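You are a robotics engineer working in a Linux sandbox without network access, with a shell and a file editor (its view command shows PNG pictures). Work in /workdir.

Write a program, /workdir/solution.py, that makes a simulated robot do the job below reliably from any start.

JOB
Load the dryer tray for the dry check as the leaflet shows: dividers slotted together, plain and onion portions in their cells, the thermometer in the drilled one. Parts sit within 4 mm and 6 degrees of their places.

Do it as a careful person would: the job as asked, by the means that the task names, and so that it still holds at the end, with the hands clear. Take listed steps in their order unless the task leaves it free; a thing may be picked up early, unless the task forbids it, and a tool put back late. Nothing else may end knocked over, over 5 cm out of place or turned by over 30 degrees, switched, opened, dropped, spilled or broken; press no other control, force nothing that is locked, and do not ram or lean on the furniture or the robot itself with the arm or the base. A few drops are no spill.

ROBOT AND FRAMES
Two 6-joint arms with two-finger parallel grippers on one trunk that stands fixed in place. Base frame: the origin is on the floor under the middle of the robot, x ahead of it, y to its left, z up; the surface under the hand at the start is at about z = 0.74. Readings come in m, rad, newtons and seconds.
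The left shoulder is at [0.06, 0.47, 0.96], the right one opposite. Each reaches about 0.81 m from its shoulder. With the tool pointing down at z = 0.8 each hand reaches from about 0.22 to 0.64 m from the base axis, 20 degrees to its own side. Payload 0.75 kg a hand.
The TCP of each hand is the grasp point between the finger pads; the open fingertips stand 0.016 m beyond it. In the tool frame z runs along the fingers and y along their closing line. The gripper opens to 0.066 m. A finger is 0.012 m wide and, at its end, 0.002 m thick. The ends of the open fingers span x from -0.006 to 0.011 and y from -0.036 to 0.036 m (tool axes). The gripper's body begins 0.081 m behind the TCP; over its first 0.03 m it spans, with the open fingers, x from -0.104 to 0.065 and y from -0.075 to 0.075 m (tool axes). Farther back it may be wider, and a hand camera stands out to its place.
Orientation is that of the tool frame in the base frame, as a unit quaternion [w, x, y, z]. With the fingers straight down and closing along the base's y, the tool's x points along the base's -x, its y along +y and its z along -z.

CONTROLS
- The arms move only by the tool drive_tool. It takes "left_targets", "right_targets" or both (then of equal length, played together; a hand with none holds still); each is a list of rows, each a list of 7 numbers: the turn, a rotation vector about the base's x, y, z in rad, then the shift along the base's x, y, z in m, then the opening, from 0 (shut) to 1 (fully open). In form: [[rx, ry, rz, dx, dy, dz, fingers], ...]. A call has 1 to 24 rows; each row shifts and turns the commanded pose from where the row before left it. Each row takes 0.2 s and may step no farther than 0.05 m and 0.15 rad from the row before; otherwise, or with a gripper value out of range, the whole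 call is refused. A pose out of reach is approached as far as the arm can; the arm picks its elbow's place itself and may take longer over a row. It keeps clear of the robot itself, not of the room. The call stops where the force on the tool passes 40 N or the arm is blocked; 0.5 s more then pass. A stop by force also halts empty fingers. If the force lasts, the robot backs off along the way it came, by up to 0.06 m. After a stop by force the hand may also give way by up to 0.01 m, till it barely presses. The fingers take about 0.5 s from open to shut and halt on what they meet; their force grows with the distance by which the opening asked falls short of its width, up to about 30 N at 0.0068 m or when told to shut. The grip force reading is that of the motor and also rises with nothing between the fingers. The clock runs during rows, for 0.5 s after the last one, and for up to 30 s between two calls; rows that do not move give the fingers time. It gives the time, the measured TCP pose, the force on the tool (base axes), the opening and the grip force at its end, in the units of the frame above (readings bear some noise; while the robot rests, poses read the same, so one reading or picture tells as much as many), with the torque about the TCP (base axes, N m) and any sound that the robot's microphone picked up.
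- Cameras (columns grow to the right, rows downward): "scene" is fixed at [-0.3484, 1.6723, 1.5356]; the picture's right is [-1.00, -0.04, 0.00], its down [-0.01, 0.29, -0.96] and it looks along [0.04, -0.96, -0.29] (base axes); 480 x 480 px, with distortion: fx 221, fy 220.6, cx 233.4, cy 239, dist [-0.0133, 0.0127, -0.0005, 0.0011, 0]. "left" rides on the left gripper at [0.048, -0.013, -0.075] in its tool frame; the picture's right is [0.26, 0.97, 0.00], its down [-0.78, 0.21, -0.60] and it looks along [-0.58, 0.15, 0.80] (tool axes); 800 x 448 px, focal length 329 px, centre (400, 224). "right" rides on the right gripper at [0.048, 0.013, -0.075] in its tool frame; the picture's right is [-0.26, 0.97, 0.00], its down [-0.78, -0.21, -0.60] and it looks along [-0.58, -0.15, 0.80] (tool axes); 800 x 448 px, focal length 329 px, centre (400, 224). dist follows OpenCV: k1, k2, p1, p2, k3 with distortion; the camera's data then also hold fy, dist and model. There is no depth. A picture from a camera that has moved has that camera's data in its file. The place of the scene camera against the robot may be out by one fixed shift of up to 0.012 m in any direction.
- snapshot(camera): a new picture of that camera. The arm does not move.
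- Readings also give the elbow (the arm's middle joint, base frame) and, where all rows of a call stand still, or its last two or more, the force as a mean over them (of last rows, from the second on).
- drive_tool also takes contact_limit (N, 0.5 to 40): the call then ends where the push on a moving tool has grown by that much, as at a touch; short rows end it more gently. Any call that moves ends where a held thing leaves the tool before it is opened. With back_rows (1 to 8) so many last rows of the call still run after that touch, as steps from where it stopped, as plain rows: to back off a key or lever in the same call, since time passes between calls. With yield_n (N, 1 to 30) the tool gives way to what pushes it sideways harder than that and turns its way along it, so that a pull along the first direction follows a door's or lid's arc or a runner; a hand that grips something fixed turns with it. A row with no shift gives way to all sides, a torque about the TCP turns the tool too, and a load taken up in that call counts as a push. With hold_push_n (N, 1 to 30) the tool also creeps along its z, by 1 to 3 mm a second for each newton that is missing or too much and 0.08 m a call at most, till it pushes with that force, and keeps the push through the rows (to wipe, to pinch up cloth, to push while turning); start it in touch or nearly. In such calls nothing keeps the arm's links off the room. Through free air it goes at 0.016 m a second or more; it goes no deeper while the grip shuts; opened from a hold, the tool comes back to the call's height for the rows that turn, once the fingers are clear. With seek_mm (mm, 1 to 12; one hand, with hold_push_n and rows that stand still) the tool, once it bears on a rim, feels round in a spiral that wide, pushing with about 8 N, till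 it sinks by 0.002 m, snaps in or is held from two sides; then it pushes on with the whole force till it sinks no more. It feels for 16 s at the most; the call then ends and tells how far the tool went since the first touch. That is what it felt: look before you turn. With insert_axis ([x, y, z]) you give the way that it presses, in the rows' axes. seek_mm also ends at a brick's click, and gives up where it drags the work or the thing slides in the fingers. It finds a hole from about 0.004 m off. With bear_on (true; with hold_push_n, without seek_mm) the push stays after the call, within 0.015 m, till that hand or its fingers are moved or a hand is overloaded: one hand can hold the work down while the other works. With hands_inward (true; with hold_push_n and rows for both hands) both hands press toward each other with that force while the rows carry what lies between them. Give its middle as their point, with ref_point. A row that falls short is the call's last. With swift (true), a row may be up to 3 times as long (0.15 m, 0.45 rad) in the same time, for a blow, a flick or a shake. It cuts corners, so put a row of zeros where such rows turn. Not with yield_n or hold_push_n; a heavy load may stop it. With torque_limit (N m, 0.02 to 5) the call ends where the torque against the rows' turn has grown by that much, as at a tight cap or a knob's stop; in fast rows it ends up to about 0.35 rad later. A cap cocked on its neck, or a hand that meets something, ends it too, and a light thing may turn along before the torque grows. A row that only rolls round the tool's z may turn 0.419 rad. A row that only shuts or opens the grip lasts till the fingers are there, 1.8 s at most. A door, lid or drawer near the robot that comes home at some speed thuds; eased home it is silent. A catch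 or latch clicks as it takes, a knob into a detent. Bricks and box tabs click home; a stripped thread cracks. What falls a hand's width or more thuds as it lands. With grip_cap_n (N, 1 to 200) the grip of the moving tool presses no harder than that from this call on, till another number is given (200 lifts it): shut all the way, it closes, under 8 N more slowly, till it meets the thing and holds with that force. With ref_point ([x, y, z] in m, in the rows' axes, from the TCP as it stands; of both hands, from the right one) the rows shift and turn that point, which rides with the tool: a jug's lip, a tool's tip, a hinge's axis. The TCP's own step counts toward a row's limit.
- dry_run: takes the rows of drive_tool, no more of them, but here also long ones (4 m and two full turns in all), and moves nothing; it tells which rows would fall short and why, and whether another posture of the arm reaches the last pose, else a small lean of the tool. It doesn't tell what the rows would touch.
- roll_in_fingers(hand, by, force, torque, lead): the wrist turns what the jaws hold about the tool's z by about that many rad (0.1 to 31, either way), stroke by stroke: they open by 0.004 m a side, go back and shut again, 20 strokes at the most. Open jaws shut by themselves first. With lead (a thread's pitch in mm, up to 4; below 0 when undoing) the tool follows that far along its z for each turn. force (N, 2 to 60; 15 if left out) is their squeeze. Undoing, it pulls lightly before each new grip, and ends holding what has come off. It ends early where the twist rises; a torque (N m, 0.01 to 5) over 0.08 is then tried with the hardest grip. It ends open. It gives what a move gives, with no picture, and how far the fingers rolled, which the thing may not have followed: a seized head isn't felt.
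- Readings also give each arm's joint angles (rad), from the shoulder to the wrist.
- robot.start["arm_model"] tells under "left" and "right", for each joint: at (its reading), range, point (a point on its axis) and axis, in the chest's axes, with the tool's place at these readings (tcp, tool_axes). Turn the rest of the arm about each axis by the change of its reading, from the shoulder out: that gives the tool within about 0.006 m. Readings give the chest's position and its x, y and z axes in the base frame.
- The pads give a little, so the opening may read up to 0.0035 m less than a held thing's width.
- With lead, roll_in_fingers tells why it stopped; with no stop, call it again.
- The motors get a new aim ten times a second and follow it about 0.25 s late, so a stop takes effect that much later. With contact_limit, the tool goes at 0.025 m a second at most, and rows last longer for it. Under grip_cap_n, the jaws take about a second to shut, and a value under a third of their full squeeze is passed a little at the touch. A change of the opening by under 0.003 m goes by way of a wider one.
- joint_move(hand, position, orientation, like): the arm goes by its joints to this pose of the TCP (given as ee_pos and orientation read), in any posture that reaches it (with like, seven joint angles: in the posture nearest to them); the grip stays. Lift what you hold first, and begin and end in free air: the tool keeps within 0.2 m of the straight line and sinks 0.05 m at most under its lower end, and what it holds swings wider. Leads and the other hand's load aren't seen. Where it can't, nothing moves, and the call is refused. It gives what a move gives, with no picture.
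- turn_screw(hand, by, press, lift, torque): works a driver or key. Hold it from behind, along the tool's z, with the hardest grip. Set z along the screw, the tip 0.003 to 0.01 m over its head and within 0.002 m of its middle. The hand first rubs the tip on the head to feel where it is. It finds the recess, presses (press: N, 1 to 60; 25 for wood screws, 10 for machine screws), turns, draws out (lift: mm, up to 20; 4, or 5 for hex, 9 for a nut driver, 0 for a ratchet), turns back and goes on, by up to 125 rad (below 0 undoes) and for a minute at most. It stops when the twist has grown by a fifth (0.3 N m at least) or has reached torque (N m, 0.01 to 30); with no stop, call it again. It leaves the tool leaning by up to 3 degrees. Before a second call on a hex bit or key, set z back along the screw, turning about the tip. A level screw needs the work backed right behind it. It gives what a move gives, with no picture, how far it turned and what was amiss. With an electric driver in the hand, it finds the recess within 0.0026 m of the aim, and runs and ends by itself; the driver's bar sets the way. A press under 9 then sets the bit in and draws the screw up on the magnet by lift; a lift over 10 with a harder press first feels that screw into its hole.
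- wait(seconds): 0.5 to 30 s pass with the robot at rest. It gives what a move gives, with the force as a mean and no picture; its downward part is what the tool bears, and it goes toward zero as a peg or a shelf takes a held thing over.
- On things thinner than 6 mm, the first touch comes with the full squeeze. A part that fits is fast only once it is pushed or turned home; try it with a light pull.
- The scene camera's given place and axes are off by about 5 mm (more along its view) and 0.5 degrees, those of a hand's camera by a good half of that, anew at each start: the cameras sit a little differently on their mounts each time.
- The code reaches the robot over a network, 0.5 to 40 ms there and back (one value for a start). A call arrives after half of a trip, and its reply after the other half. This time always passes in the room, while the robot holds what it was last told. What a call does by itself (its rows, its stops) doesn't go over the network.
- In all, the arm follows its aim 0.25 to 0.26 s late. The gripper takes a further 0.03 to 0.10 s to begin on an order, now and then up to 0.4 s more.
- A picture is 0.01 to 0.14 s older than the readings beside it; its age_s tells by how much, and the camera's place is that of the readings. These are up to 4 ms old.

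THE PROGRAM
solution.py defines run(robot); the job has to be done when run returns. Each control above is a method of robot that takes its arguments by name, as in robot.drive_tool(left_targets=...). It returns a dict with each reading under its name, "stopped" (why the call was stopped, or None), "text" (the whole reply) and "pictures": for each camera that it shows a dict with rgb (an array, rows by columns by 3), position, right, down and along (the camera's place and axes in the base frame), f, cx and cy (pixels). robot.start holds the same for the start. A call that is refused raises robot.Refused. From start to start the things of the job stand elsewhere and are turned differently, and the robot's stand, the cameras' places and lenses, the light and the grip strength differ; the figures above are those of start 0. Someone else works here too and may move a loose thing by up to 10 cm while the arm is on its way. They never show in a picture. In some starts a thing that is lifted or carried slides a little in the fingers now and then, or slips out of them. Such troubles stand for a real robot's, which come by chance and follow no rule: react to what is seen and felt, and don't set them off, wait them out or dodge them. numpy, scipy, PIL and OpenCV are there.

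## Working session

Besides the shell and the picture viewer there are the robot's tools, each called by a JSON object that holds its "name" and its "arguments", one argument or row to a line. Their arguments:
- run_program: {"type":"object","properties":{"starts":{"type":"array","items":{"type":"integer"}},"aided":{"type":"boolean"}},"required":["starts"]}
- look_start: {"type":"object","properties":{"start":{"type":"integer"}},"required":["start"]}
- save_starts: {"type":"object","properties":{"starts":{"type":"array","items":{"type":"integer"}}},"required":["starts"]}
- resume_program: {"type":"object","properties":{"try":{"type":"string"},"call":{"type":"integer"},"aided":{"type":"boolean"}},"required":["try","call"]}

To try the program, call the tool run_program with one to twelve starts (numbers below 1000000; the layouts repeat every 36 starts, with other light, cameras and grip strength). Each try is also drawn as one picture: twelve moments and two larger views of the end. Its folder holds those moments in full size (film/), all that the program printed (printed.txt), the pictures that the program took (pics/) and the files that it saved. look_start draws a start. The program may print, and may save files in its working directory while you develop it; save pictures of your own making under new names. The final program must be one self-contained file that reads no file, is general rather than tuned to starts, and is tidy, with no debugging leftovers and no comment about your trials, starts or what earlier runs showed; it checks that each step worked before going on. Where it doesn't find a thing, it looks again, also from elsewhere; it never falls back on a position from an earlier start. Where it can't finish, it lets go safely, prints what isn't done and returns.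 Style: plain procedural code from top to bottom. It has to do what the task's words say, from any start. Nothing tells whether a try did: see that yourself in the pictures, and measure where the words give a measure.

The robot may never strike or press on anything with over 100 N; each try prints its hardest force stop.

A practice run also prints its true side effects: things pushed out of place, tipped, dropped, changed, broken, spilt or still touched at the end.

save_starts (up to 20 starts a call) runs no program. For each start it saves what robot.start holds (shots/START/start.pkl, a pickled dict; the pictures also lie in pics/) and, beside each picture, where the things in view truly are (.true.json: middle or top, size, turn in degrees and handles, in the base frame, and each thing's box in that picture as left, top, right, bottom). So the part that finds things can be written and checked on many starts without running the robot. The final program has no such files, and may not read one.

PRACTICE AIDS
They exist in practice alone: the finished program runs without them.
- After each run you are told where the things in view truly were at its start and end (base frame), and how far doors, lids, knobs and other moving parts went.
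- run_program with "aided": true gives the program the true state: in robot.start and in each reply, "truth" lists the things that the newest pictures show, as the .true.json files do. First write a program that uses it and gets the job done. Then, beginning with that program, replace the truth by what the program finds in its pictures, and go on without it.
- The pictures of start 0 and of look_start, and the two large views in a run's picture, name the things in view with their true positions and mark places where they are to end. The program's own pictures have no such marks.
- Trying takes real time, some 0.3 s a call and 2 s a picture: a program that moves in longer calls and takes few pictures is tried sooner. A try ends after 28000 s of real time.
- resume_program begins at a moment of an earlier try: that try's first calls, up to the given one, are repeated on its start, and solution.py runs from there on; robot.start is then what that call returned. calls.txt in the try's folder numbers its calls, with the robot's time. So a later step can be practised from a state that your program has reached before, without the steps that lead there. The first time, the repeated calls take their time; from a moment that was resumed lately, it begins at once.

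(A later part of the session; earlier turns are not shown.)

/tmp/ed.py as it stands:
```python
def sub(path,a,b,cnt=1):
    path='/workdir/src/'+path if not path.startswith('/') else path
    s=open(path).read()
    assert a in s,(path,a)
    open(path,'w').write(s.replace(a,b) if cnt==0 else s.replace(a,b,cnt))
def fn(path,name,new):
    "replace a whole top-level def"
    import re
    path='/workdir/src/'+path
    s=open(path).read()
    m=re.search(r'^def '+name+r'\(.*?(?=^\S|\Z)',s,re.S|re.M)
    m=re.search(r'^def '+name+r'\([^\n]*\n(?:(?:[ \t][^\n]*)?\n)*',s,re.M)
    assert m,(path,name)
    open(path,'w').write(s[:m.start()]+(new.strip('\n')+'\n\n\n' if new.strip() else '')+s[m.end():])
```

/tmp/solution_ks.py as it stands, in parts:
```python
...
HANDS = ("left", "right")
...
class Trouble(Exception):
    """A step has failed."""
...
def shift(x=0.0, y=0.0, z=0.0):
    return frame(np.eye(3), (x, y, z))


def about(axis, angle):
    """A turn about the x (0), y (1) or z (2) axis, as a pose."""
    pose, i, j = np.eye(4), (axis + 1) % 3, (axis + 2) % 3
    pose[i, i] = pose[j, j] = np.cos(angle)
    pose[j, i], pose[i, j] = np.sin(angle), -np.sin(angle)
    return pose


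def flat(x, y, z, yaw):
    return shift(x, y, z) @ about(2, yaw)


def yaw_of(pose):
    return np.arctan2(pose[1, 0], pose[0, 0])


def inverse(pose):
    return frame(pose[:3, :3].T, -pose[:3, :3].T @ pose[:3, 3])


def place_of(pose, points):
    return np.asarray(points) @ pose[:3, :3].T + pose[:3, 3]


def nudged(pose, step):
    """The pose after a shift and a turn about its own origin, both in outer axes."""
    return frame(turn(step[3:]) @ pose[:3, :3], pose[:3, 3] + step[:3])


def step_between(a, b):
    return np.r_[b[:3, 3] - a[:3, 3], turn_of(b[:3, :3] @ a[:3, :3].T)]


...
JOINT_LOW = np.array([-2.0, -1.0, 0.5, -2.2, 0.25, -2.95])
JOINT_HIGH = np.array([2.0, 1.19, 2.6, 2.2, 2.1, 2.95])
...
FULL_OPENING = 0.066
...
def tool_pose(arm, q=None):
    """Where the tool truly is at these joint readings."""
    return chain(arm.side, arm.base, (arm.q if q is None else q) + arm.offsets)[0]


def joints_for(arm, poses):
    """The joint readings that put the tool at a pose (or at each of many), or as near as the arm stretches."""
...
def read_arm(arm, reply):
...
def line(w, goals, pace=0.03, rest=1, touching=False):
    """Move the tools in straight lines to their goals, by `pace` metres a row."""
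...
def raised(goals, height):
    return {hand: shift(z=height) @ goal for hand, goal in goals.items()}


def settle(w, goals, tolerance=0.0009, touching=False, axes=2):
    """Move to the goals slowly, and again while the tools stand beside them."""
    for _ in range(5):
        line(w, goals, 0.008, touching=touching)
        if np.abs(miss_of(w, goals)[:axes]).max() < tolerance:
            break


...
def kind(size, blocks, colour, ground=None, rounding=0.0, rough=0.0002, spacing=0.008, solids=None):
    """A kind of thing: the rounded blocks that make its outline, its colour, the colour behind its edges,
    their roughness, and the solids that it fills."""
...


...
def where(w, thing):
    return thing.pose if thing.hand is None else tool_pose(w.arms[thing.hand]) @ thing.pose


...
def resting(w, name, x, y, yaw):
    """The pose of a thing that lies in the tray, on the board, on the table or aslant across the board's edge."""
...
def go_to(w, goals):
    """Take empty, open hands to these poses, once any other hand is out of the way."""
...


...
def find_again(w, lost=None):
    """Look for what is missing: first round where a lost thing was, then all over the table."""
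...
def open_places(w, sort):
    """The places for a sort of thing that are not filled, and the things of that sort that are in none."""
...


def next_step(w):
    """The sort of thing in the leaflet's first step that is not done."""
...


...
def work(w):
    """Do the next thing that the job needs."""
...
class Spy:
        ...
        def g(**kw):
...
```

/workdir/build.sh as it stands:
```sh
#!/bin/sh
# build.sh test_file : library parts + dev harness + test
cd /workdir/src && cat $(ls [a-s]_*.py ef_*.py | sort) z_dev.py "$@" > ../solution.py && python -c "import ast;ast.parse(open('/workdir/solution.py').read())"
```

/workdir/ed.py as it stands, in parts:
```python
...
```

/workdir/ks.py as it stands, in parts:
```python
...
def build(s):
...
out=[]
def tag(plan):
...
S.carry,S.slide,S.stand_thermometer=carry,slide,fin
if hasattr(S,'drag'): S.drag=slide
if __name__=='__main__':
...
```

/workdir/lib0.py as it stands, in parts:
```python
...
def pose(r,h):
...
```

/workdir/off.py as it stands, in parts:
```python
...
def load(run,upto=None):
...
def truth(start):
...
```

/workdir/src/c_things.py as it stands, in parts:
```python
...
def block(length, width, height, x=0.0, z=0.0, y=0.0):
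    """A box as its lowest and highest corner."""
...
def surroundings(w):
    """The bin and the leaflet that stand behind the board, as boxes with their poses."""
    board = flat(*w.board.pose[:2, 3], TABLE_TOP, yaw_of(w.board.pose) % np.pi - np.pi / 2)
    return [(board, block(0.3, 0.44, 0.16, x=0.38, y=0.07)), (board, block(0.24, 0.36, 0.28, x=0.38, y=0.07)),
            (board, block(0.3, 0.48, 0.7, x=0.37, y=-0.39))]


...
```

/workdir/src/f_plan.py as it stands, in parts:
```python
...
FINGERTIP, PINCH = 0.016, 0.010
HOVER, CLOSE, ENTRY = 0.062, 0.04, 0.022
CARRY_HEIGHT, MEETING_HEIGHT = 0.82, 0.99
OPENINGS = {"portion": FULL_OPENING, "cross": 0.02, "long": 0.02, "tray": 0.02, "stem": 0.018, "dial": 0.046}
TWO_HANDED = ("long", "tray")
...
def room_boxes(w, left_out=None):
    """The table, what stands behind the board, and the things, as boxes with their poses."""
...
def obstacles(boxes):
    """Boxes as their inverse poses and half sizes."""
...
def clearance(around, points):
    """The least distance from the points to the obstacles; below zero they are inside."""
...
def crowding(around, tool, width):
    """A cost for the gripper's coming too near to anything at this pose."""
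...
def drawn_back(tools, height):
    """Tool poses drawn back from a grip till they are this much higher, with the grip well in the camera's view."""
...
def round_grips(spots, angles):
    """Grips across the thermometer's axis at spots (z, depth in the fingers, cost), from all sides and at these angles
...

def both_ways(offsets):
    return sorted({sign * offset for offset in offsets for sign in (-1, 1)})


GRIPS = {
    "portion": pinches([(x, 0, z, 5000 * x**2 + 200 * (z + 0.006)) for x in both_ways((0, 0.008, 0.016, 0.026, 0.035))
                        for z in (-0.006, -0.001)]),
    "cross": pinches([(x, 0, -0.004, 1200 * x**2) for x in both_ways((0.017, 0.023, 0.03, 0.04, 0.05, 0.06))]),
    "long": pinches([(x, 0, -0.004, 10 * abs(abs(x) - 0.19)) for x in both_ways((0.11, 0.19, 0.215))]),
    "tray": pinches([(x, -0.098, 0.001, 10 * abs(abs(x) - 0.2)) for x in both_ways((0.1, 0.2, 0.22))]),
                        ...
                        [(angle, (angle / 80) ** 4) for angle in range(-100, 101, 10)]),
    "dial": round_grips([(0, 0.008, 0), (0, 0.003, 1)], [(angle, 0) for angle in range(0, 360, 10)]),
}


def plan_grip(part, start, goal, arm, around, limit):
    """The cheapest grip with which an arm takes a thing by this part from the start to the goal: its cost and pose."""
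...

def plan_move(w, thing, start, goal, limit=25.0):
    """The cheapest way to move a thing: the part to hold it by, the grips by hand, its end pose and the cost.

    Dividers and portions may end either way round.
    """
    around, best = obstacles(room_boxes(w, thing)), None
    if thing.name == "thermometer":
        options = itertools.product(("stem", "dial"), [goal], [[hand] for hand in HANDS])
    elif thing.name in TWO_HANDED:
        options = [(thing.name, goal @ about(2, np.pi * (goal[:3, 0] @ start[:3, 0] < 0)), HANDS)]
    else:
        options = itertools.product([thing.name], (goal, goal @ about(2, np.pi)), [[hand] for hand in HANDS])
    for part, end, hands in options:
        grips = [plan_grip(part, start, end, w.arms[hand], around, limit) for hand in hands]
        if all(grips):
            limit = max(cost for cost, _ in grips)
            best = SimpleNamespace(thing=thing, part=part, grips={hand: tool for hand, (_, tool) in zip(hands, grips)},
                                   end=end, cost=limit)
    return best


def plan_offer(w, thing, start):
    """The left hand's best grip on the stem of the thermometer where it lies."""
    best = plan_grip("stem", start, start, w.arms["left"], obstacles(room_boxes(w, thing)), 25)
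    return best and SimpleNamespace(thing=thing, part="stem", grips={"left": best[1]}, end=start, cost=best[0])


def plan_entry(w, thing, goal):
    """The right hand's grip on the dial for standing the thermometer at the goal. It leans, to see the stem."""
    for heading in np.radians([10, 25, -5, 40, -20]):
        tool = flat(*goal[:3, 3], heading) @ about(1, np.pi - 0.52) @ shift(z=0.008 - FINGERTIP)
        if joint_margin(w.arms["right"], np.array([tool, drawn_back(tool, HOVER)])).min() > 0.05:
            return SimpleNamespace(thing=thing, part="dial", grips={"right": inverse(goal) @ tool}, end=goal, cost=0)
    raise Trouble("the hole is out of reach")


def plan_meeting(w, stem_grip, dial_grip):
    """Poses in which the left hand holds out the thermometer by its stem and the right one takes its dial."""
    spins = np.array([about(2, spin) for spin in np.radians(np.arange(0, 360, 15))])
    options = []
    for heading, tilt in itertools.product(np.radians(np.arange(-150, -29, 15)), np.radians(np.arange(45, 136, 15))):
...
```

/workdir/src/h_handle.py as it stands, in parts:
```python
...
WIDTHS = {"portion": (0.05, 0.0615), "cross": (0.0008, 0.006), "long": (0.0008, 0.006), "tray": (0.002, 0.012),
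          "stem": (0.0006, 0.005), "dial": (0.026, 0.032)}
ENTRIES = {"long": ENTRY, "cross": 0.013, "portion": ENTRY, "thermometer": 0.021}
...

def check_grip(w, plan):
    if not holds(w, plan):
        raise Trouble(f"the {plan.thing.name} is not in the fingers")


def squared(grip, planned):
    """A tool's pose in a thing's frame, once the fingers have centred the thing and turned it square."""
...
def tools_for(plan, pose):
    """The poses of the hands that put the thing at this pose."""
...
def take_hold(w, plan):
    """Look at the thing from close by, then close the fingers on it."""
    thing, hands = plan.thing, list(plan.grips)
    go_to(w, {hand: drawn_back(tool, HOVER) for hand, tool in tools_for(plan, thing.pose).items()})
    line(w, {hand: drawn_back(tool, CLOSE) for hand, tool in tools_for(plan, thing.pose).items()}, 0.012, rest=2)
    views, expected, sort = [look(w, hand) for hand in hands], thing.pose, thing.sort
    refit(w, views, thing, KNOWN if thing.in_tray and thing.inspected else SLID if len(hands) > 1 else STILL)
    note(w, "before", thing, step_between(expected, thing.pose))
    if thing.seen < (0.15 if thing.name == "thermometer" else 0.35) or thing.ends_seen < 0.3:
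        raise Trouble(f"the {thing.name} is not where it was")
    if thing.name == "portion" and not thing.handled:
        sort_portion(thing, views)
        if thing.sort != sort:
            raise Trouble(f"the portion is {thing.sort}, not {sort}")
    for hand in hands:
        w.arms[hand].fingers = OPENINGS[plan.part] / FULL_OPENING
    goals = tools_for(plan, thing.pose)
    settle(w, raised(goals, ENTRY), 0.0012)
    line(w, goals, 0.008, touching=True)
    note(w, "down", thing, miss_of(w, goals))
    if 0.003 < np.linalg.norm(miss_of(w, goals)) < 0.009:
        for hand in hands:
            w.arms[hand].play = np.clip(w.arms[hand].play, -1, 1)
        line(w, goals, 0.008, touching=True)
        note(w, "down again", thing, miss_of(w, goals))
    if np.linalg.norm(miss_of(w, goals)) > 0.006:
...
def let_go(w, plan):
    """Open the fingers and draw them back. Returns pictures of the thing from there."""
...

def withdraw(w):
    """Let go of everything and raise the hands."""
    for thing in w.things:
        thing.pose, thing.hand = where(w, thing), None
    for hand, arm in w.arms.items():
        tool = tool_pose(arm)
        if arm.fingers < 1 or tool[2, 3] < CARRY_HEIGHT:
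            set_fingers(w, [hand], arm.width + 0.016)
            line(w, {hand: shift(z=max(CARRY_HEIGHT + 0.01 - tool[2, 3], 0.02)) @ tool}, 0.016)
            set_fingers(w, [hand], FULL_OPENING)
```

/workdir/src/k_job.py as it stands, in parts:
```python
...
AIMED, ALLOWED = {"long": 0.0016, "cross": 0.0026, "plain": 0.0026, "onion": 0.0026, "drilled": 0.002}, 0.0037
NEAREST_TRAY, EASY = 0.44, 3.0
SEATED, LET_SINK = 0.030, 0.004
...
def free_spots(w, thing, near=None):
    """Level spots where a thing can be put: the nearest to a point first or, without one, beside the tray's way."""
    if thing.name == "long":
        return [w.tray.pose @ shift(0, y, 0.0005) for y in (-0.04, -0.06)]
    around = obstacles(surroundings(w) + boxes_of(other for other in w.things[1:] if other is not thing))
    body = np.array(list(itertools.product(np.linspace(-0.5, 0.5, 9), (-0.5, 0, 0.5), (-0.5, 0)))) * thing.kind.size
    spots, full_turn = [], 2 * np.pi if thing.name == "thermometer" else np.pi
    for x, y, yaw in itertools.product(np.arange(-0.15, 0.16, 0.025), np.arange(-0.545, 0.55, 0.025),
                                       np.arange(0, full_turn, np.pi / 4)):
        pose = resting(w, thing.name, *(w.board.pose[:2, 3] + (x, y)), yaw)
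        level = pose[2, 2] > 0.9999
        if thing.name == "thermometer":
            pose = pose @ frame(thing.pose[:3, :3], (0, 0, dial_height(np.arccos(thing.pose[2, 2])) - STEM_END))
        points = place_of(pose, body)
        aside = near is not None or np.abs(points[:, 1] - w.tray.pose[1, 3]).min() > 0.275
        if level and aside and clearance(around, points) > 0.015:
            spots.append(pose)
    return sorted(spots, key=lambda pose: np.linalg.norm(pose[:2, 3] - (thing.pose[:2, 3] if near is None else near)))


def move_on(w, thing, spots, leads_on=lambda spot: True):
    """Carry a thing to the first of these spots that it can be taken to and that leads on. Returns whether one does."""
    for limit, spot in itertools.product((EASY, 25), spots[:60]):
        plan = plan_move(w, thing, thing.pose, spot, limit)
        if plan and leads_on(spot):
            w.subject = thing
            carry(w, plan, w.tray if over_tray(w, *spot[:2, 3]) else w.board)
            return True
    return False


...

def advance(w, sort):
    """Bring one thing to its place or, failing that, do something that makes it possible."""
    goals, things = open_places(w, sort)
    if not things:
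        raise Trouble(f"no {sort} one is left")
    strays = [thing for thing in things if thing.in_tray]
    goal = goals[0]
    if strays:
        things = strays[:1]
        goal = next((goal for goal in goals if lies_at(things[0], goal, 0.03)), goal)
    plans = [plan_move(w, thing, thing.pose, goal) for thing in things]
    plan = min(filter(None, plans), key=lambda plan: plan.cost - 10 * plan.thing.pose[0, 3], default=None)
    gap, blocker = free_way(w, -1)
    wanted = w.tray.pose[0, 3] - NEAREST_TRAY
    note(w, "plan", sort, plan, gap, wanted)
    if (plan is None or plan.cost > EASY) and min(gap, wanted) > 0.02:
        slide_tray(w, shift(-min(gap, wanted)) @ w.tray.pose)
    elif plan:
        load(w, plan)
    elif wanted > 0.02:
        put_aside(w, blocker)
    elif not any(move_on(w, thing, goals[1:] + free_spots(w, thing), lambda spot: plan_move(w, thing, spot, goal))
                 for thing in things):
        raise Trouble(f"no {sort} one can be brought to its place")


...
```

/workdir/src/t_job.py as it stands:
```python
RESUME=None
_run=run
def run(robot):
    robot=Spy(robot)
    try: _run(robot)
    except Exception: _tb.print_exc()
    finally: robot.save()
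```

View /workdir/v/m.png

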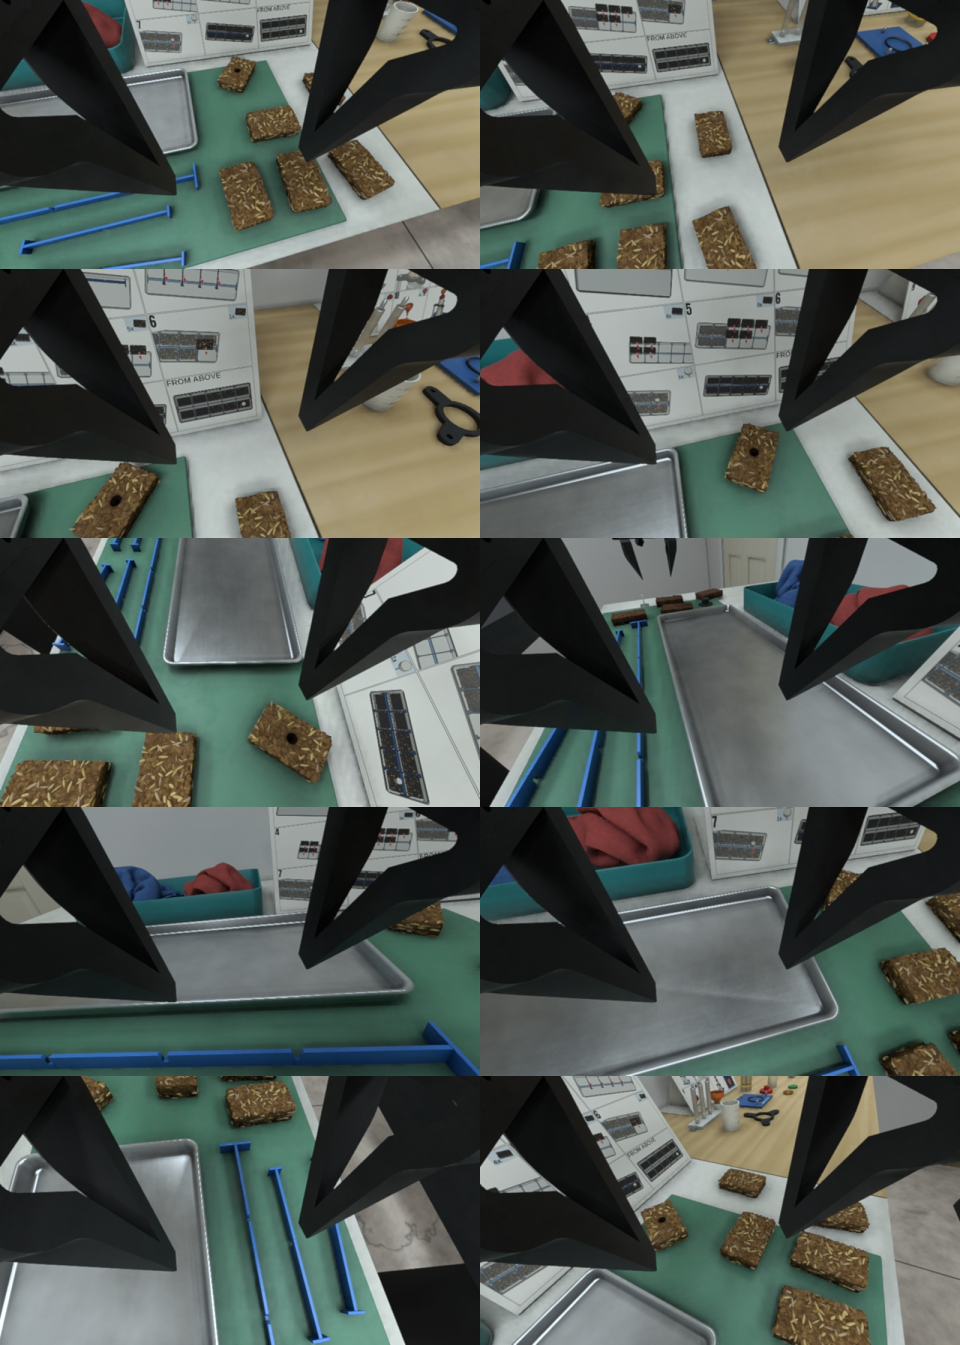

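```bash
cd /workdir && export OMP_NUM_THREADS=1 OPENBLAS_NUM_THREADS=1 && ./build.sh t_job.py && cat > lf.py <<'E'
from off import *
import itertools,os
for run in sys.argv[1:]:
    d=glob.glob(f'runs/{run}*')[0]
    cps=sorted(glob.glob(d+'/cp_*.pkl')+glob.glob(d+'/k_*_spot.pkl'))
    w=pickle.load(open(cps[0],'rb'))
    if isinstance(w,tuple): w=w[0]
    L=pickle.load(open(d+'/log.pkl','rb'));views=[]
    for i,(name,kw,r) in enumerate(L[1:37]):
        if name=='snapshot':
            if kw['camera']=='right':
                f=f'{d}/pics/{i+1:03d}_right.png'
                views.append((cv2.imread(f,0),S.tool_pose(w.arms['right'])@w.arms['right'].mount))
        elif 'left_ee_pos' in r:
            for a in w.arms.values(): S.read_arm(a,r)
    a=w.arms['right'];K=np.array([[a.focal,0,a.centre[0]],[0,a.focal,a.centre[1]],[0,0,1]])
    sift=cv2.SIFT_create(contrastThreshold=.02);F=[sift.detectAndCompute(cv2.resize(v[0],None,fx=2,fy=2,interpolation=cv2.INTER_CUBIC),None) for v in views];P=[]
    for i,j in itertools.combinations(range(len(views)),2):
        m=[x for x,y in cv2.BFMatcher().knnMatch(F[i][1],F[j][1],k=2) if x.distance<.75*y.distance]
        if not m: continue
        p=np.array([F[i][0][x.queryIdx].pt for x in m])/2-.25;q=np.array([F[j][0][x.trainIdx].pt for x in m])/2-.25
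        A,B=K@S.inverse(views[i][1])[:3],K@S.inverse(views[j][1])[:3]
        X=cv2.triangulatePoints(A,B,p.T,q.T);X=X/X[3];e=np.linalg.norm((A@X)[:2]/(A@X)[2]-p.T,axis=0)
        P+=list(X[:3,e<1.5].T)
    P=np.array(P)-np.r_[w.board.pose[:2,3],.74]
    P=P[(P[:,0]>.19)&(P[:,0]<.45)&(P[:,1]>-.6)&(P[:,1]<-.17)&(P[:,2]>.01)&(P[:,2]<.3)]
    A=np.c_[np.ones(len(P)),P[:,1]+.38,P[:,2]];k=np.ones(len(P),bool)
    for t in (.03,.015,.008,.005):
        c=np.linalg.lstsq(A[k],P[k,0],rcond=None)[0];k=np.abs(A@c-P[:,0])<t
    print(run,len(P),k.sum(),'x = %.3f + %.3f (y+.38) + %.3f z'%tuple(c),'zmax %.2f'%P[k,2].max())
E
python lf.py 024_start25 024_start30 024_start33 024_start4 021_start22 019_start37 019_start53
```

```text
[ WARN:0@1.631] global loadsave.cpp:275 findDecoder imread_('runs/024_start25/pics/006_right.png'): can't open/read file: check file path/integrity
[ WARN:0@1.633] global loadsave.cpp:275 findDecoder imread_('runs/024_start25/pics/009_right.png'): can't open/read file: check file path/integrity
[ WARN:0@1.635] global loadsave.cpp:275 findDecoder imread_('runs/024_start25/pics/012_right.png'): can't open/read file: check file path/integrity
[ WARN:0@1.637] global loadsave.cpp:275 findDecoder imread_('runs/024_start25/pics/015_right.png'): can't open/read file: check file path/integrity
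[ WARN:0@1.638] global loadsave.cpp:275 findDecoder imread_('runs/024_start25/pics/018_right.png'): can't open/read file: check file path/integrity
[ WARN:0@1.664] global loadsave.cpp:275 findDecoder imread_('runs/024_start25/pics/024_right.png'): can't open/read file: check file path/integrity
[ WARN:0@1.666] global loadsave.cpp:275 findDecoder imread_('runs/024_start25/pics/027_right.png'): can't open/read file: check file path/integrity
[ WARN:0@1.668] global loadsave.cpp:275 findDecoder imread_('runs/024_start25/pics/030_right.png'): can't open/read file: check file path/integrity
Traceback (most recent call last):
  File "/workdir/lf.py", line 17, in <module>
    sift=cv2.SIFT_create(contrastThreshold=.02);F=[sift.detectAndCompute(cv2.resize(v[0],None,fx=2,fy=2,interpolation=cv2.INTER_CUBIC),None) for v in views];P=[]
                                                                         ~~~~~~~~~~^^^^^^^^^^^^^^^^^^^^^^^^^^^^^^^^^^^^^^^^^^^^^^^^^^^
cv2.error: OpenCV(4.12.0) /io/opencv/modules/imgproc/src/resize.cpp:4208: error: (-215:Assertion failed) !ssize.empty() in function 'resize'
```

```bash
cd /workdir && export OMP_NUM_THREADS=1 OPENBLAS_NUM_THREADS=1 && sed -i "s|f=f'{d}/pics/{i+1:03d}_right.png'|f=sorted(glob.glob(d+'/pics/*_right.png'))[len(views)+1]|" lf.py && python lf.py 024_start25 024_start30 024_start33 024_start4 021_start22 019_start37 019_start53
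```

```text
024_start25 819 745 x = 0.227 + 0.011 (y+.38) + 0.573 z zmax 0.19
024_start30 961 896 x = 0.211 + -0.010 (y+.38) + 0.581 z zmax 0.19
024_start33 871 794 x = 0.215 + -0.068 (y+.38) + 0.582 z zmax 0.16
024_start4 1100 1007 x = 0.222 + 0.067 (y+.38) + 0.580 z zmax 0.19
021_start22 911 854 x = 0.247 + 0.015 (y+.38) + 0.586 z zmax 0.19
019_start37 764 693 x = 0.227 + -0.034 (y+.38) + 0.581 z zmax 0.18
019_start53 1306 1246 x = 0.213 + 0.000 (y+.38) + 0.576 z zmax 0.17
```

```bash
cd /workdir && export OMP_NUM_THREADS=1 OPENBLAS_NUM_THREADS=1 && cp -r src src_bak3 && python - <<'E'
from ed import *
sub('c_things.py','''            (board, block(0.3, 0.48, 0.7, x=0.37, y=-0.39))]''','''            (board @ shift(0.205, -0.38) @ about(1, np.pi / 6), block(0.2, 0.47, 0.4, x=0.1, z=0.12))]''')
E
./build.sh t_job.py; (timeout 500 python ks.py 2 8 26 28 34 > v/a.txt &  timeout 500 python ks.py 9 14 27 > v/b.txt; wait); cat v/a.txt v/b.txt; python - <<'E'
from off import *
for s,p in ((3,(0.716,0.417)),(11,(0.725,0.317)),(15,(0.775,0.469)),(27,(0.674,-0.495))):
    for t in truth(s):
        if np.hypot(t['centre'][0]-p[0],t['centre'][1]-p[1])<.16: print(s,t['name'],t['centre'],t['yaw'],t['tilt'],t['foot_top_z'])
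E
```

```text
2 [0.536 0.027] l cR cL cR cL pL pL pL pL [t -96] oR oR oR oR oR dR [t +96] 2s
8 [0.529 0.02 ] l cR cL cR cL pL pL pL pL [t -59] oR3 oR oR oR oR dR [t +59] 3s
26 [0.579 0.02 ] l [t -61] cR cL cR cL pL pL pL pL [t -78] oR oR oR oR oR dR [t +139] 3s
28 [0.528 0.02 ] l cR cL cR cL pL pL pL pL [t -88] oR oR oR oR oR dR [t +88] 3s
34 [ 0.578 -0.03 ] l cR [t -61] cL cR cL pL pL pL pL [t -23] oR oR oR oR oR dR [t +84] 3s
9 [0.528 0.12 ] l cL cL cR cL pL pL pL pL [t -88] oR oR oR oR STUCK no onion one can be brought to its place [([0.604, -0.194], -7)] 20s
14 [0.629 0.12 ] l>(0.57,0.12) [t -61] l cL cL [t -40] cR [t -43] cL9 pL pL pL pL [t -45] oR oR oR oR STUCK no onion one can be brought to its place [([0.676, -0.195], 3)] 26s
27 [ 0.579 -0.03 ] l cR [t -62] cL cR cL pL pL pL pL [t -77] oR oR oR oR oR STUCK no drilled one can be brought to its place [([0.674, -0.495], -88)] 12s
3 plain beef portion [0.716, 0.417, 0.755] 96.0 8 [0.74, 0.771]
3 plain beef portion [0.59, 0.499, 0.759] -5.0 0 [0.748, 0.77]
11 plain beef portion [0.725, 0.317, 0.755] -114.0 6 [0.739, 0.771]
15 plain beef portion [0.775, 0.469, 0.755] -54.0 6 [0.739, 0.772]
27 onion beef portion [0.626, -0.345, 0.759] 3.0 0 [0.748, 0.77]
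27 drilled onion portion [0.674, -0.495, 0.757] -88.0 8 [0.74, 0.774]
```

```bash
cd /workdir && export OMP_NUM_THREADS=1 OPENBLAS_NUM_THREADS=1 && cat > ks3.py <<'E'
from ks import *
import itertools
s=int(sys.argv[1]);w=build(s);S.missing=lambda w:{}
try:
    for _ in range(40):
        S.work(w)
except S.Trouble as e: print(e,out)
goals,things=S.open_places(w,S.next_step(w));t=things[0];g=goals[0]
print('goal',g[:3,3],'tray',w.tray.pose[:3,3],'thing',t.pose[:3,3])
ar=S.obstacles(S.room_boxes(w,t))
for h in S.HANDS:
  for name,P in(('start',t.pose),('goal',g),('goalflip',g@S.about(2,np.pi))):
    r=S.plan_grip('portion',P,P,w.arms[h],ar,1000);print(h,name,r and (round(r[0],1),np.round(r[1][:3,3],3)))
for x in w.things: print(x.sort,x.pose[:3,3],round(np.degrees(S.yaw_of(x.pose))))
E
python ks3.py 9
```

```text
no onion one can be brought to its place ['l', 'cL', 'cL', 'cR', 'cL', 'pL', 'pL', 'pL', 'pL', '[t -88]', 'oR', 'oR', 'oR', 'oR']
goal [0.487 0.12  0.762] tray [0.44  0.12  0.758] thing [ 0.604 -0.194  0.759]
left start None
left goal (np.float64(0.0), array([ 0.001, -0.   ,  0.011]))
left goalflip (np.float64(0.0), array([-0.001,  0.   ,  0.011]))
right start (np.float64(0.1), array([-0.002,  0.   ,  0.011]))
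right goal None
right goalflip None
board [0.452 0.12  0.744] -90
tray [0.44  0.12  0.758] -90
long [0.44  0.12  0.759] -90
cross [0.44  0.268 0.759] 0
cross [ 0.44  -0.028  0.759] 180
cross [0.44  0.071 0.759] 180
cross [0.44  0.169 0.759] 0
plain [0.393 0.317 0.762] -90
plain [0.487 0.317 0.762] -90
plain [0.393 0.218 0.762] -90
plain [0.487 0.218 0.762] 90
onion [0.393 0.12  0.762] -90
onion [0.487 0.022 0.762] 90
onion [0.393 0.022 0.762] -90
onion [ 0.487 -0.077  0.762] -90
onion [ 0.604 -0.194  0.759] -7
drilled [ 0.582 -0.339  0.757] 12
stand [0.585 0.48  0.761] 0
```

```bash
cd /workdir && export OMP_NUM_THREADS=1 OPENBLAS_NUM_THREADS=1 && python - <<'E'
from ed import *
f='f_plan.py'
sub(f,'''OPENINGS = {"portion": FULL_OPENING, "cross": 0.02, "long": 0.02, "tray": 0.02, "stem": 0.018, "dial": 0.046}''',
'''OPENINGS = {"portion": FULL_OPENING, "cross": 0.02, "long": 0.02, "tray": 0.02, "stem": 0.018, "dial": 0.046, "side": 0}''')
sub(f,'''def both_ways(offsets):''','''def pokes(x, y):
    """Shut fingers with their tips at a spot beside a thing, from all sides: the tool's poses and their costs."""
    choices = list(itertools.product((-0.004, -0.001, 0.002), np.radians(np.arange(0, 360, 15)),
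                                     np.radians(np.arange(0, 51, 5))))
    return (np.array([flat(x, y, z + 0.007 * np.sin(lean), heading) @ about(1, np.pi - lean) @ shift(z=-FINGERTIP)
                      for z, heading, lean in choices]), np.array([300 * (z + 0.004) for z, _, _ in choices]))


def both_ways(offsets):''')
fn(f,'plan_grip','''
def plan_grip(thing, part, start, goal, arm, around, limit, choices=None):
    """The cheapest grip with which an arm takes a thing by this part from the start to the goal: its cost and pose."""
    tools, costs = choices or GRIPS[part]
    for pose in (start, goal):
        heights = (pose @ tools)[:, 2, :3]
        leans = np.arctan2(-heights[:, 0], -heights[:, 2])
        costs = np.where(np.abs(leans - 0.13) < 0.92, costs + 2 * (leans - 0.1) ** 2 + 10 * heights[:, 1] ** 2, np.inf)
    tools, costs = tools[costs < limit], costs[costs < limit]
    way = [nudged(start, share * step_between(start, goal)) for share in np.linspace(0, 1, 7)]
    way = [start, *(way if part in ("tray", "side") else map(lifted, way)), goal]
    q = joints_for(arm, np.array([drawn_back(start @ tools, HOVER), *(pose @ tools for pose in way),
                                  drawn_back(goal @ tools, HOVER)]))
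    margins = np.minimum(q - JOINT_LOW, JOINT_HIGH - q).min(axis=(0, 2))
    usable = (margins > 0) & (np.abs(np.diff(q, axis=0)).max(axis=(0, 2)) < 1.2)
    if part in TWO_HANDED:
        usable &= (tools[:, :3, 3] @ start[1, :3]) * arm.side > 0
    costs, best = np.where(usable, costs + 20 * np.maximum(0.12 - margins, 0), np.inf), None
    for i in np.argsort(costs)[:150]:
        if costs[i] >= limit:
            break
        cost = costs[i] + sum(crowding(around, pose @ tools[i], OPENINGS[part])
                              for pose in ([start] if part == "tray" else [start, goal]))
        if part in ("stem", "side"):
            cost += 2 * crowding(obstacles([(np.eye(4), thing.kind.solids[0])]), tools[i], OPENINGS[part])
        if cost < limit:
            limit, best = cost, (cost, tools[i])
    return best


def new_plan(thing, part, grips, end, cost, askew=np.eye(4)):
    """How to move a thing: the part to hold it by, the tools' poses in its frame by hand, its end pose, the cost,
    and how it lies askew to those grips before the fingers shut."""
    return SimpleNamespace(thing=thing, part=part, grips=grips, end=end, cost=cost, askew=askew)
''')
fn(f,'plan_move','''
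def plan_move(w, thing, start, goal, limit=25.0):
    """The cheapest plan to move a thing. Dividers and portions may end either way round,
    and a portion may be gripped a little rolled, which reaches farther."""
    around, best, ends = obstacles(room_boxes(w, thing)), None, (goal, goal @ about(2, np.pi))
    if thing.name == "thermometer":
        options = itertools.product([0], ("stem", "dial"), [goal], zip(HANDS))
    elif thing.name in TWO_HANDED:
        options = [(0, thing.name, ends[int(goal[:3, 0] @ start[:3, 0] < 0)], HANDS)]
    else:
        options = itertools.product((0, -0.12, 0.12) if thing.name == "portion" else [0], [thing.name], ends, zip(HANDS))
    for roll, part, end, hands in options:
        extra = 35 * abs(roll)
        grips = [plan_grip(thing, part, start @ about(0, roll), end, w.arms[hand], around, limit - extra) for hand in hands]
        if all(grips):
            limit = extra + max(cost for cost, _ in grips)
            best = new_plan(thing, part, {hand: tool for hand, (_, tool) in zip(hands, grips)}, end, limit, about(0, roll))
    return best


def body_points(thing, pose):
    """Points in the lower half of a thing at this pose."""
    return place_of(pose, list(itertools.product(np.linspace(-0.5, 0.5, 9), (-0.5, 0, 0.5), (-0.5, 0))) * thing.kind.size)


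def plan_push(w, thing):
    """The cheapest push near a corner that turns a portion till it can be gripped. Pushed square to a side,
    it turns about a point beyond its middle."""
    start, best, limit = flat(*thing.pose[:3, 3], yaw_of(thing.pose)), None, 30.0
    around, hand = obstacles(room_boxes(w, thing)), "left" if thing.pose[1, 3] > w.tray.pose[1, 3] else "right"
    room = min(clearance(around, body_points(thing, start)), 0.002) - 0.002
    for (spot, pivot, way), x, y in itertools.product(PUSHES, (-1, 1), (-1, 1)):
        choices = pokes(*np.multiply(spot, (x, y)))
        for angle in (0.5, 0.8, 1.1):
            middle = shift(*np.multiply(pivot, (x, y)))
            end = start @ middle @ about(2, way * x * y * angle) @ inverse(middle)
            if clearance(around, body_points(thing, end)) < room:
                break
            push = plan_grip(thing, "side", start, end, w.arms[hand], around, limit, choices)
            lying = resting(w, thing.name, *end[:2, 3], yaw_of(end))
            grip = push and plan_move(w, thing, lying, lying, limit - push[0])
            if grip:
                limit = push[0] + grip.cost
                best = new_plan(thing, "side", {hand: push[1]}, end, limit, inverse(thing.pose) @ start)
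    return best
''')
sub(f,'''    "dial": round_grips([(0, 0.008, 0), (0, 0.003, 1)], [(angle, 0) for angle in range(0, 360, 10)]),
}
''','''    "dial": round_grips([(0, 0.008, 0), (0, 0.003, 1)], [(angle, 0) for angle in range(0, 360, 10)]),
}
PUSHES = [((0.033, 0.04), (-0.024, 0), -1), ((0.056, 0.019), (0, -0.04), 1)]
''')
fn(f,'plan_offer','''
def plan_offer(w, thing, start):
    """The left hand's best grip on the stem of the thermometer where it lies."""
    best = plan_grip(thing, "stem", start, start, w.arms["left"], obstacles(room_boxes(w, thing)), 25)
    return best and new_plan(thing, "stem", {"left": best[1]}, start, best[0])
''')
sub(f,'''SimpleNamespace(thing=thing, part="dial", grips={"right": inverse(goal) @ tool}, end=goal, cost=0)''','''new_plan(thing, "dial", {"right": inverse(goal) @ tool}, goal, 0)''')
f='h_handle.py'
sub(f,'''"stem": (0.0006, 0.005), "dial": (0.026, 0.032)}''','''"stem": (0.0006, 0.005), "dial": (0.026, 0.032), "side": (-0.004, 0.004)}''')
sub(f,'''    go_to(w, {hand: drawn_back(tool, HOVER) for hand, tool in tools_for(plan, thing.pose).items()})
    line(w, {hand: drawn_back(tool, CLOSE) for hand, tool in tools_for(plan, thing.pose).items()}, 0.012, rest=2)
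''','''    goals = tools_for(plan, thing.pose @ plan.askew)
    go_to(w, {hand: drawn_back(tool, HOVER) for hand, tool in goals.items()})
    line(w, {hand: drawn_back(tool, CLOSE) for hand, tool in goals.items()}, 0.012, rest=2)
''')
sub(f,'''    goals = tools_for(plan, thing.pose)
    settle(w, raised(goals, ENTRY), 0.0012)''','''    goals = tools_for(plan, thing.pose @ plan.askew)
    settle(w, raised(goals, ENTRY), 0.0012)''')
sub(f,'''    check_grip(w, plan)
    plan.grips = {hand: squared(''','''    check_grip(w, plan)
    thing.pose = thing.pose @ plan.askew
    plan.grips = {hand: squared(''')
sub(f,'''def withdraw(w):''','''def push_round(w, plan):
    """Turn a portion where it lies with the tips of the shut fingers, and find it again."""
    thing, change = plan.thing, inverse(plan.thing.pose @ plan.askew) @ plan.end
    take_hold(w, plan)
    end = thing.pose @ change
    line(w, tools_for(plan, end), 0.006)
    line(w, tools_for(plan, nudged(end, 0.12 * step_between(end, thing.pose))), 0.006, rest=0)
    thing.pose = resting(w, thing.name, *end[:2, 3], yaw_of(end))
    let_go(w, plan)
    find_again(w, thing)


def withdraw(w):''')
f='k_job.py'
sub(f,'''    body = np.array(list(itertools.product(np.linspace(-0.5, 0.5, 9), (-0.5, 0, 0.5), (-0.5, 0)))) * thing.kind.size
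''','')
sub(f,'points = place_of(pose, body)','points = body_points(thing, pose)')
sub(f,'''    for limit, spot in itertools.product((EASY, 25), spots[:60]):
        plan''','''    if not plan_move(w, thing, thing.pose, thing.pose):
        return False
    for limit, spot in itertools.product((EASY, 25), spots[:60]):
        plan''')
sub(f,'''    elif not any(move_on(w, thing, goals[1:] + free_spots(w, thing), lambda spot: plan_move(w, thing, spot, goal))
                 for thing in things):
        raise Trouble(f"no {sort} one can be brought to its place")
''','''    else:
        bring_nearer(w, things, goal)
''')
sub(f,'''def advance(w, sort):''','''def bring_nearer(w, things, goal):
    """Put one of the things where a hand can take it on to the goal, or turn one that no hand can grip."""
    empty = [cell for sort in PORTIONS if things[0].name == "portion" for cell in open_places(w, sort)[0]]
    for thing in things:
        if move_on(w, thing, empty + free_spots(w, thing), lambda spot: plan_move(w, thing, spot, goal)):
            return
    for thing in things:
        push = thing.name == "portion" and not thing.in_tray and plan_push(w, thing)
        if push:
            w.subject = thing
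            push_round(w, push)
            return
    raise Trouble(f"no {things[0].sort} one can be brought to its place")


def advance(w, sort):''')
sub(f,'''NEAREST_TRAY, EASY''','''PORTIONS = ("plain", "onion", "drilled")
NEAREST_TRAY, EASY''')
sub('/workdir/ks.py','''if hasattr(S,'drag'): S.drag=slide''','''def push(w,plan):
    t=plan.thing;h,g=next(iter(plan.grips.items()));P=plan.end@g
    t.pose=S.resting(w,t.name,*plan.end[:2,3],S.yaw_of(plan.end));out.append('{push %s ->%.3f %.3f y%.0f lean%.0f tip %s}'%(tag(plan),*t.pose[:2,3],np.degrees(S.yaw_of(t.pose)),np.degrees(np.arccos(-P[2,2])),S.place_of(g,(0,0,.016))))
S.push_round=push''')
E
./build.sh t_job.py; (timeout 500 python ks.py 3 11 15 > v/a.txt 2>&1 &  timeout 500 python ks.py 9 14 27 > v/b.txt 2>&1; wait); cat v/a.txt v/b.txt
```

```text
3 [0.579 0.07 ] l [t -61] cL cL cR cL pL pL pL [t -78] {push pL4 ->0.734 0.455 y33 lean30 tip [-0.056  0.019  0.002]} pL3 oR5 oR oR oR oR dR [t +139] 11s
11 [ 0.578 -0.03 ] l cR [t -61] cL cR cL pL3 pL pL [t -77] {push pL6 ->0.759 0.341 y-177 lean30 tip [ 0.056 -0.019  0.002]} pL4 oR oR oR oR oR dR [t +138] 10s
15 [0.628 0.07 ] l>(0.59,0.07) [t -60] l cL4 cL cR cL pL3 pL pL [t -128] {push pL9 ->0.790 0.456 y-26 lean30 tip [-0.056 -0.019  0.002]} pL9 oR5 oR oR oR {push oR ->0.706 -0.308 y-134 lean15 tip [ 0.056 -0.019 -0.002]} oR dR [t +188] 17s
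9 [0.528 0.12 ] l cL cL cR cL pL pL pL pL [t -88] oR oR oR oR oR>(0.39,-0.08) oL dR [t +88] 16s
14 [0.629 0.12 ] l>(0.57,0.12) [t -61] l cL cL [t -40] cR [t -43] cL9 pL pL pL pL [t -45] oR oR oR oR oR>(0.39,-0.08) oL dR7 [t +189] 25s
27 [ 0.579 -0.03 ] l cR [t -62] cL cR cL pL pL pL pL [t -77] oR oR oR oR oR dR5 [t +139] 5s
```

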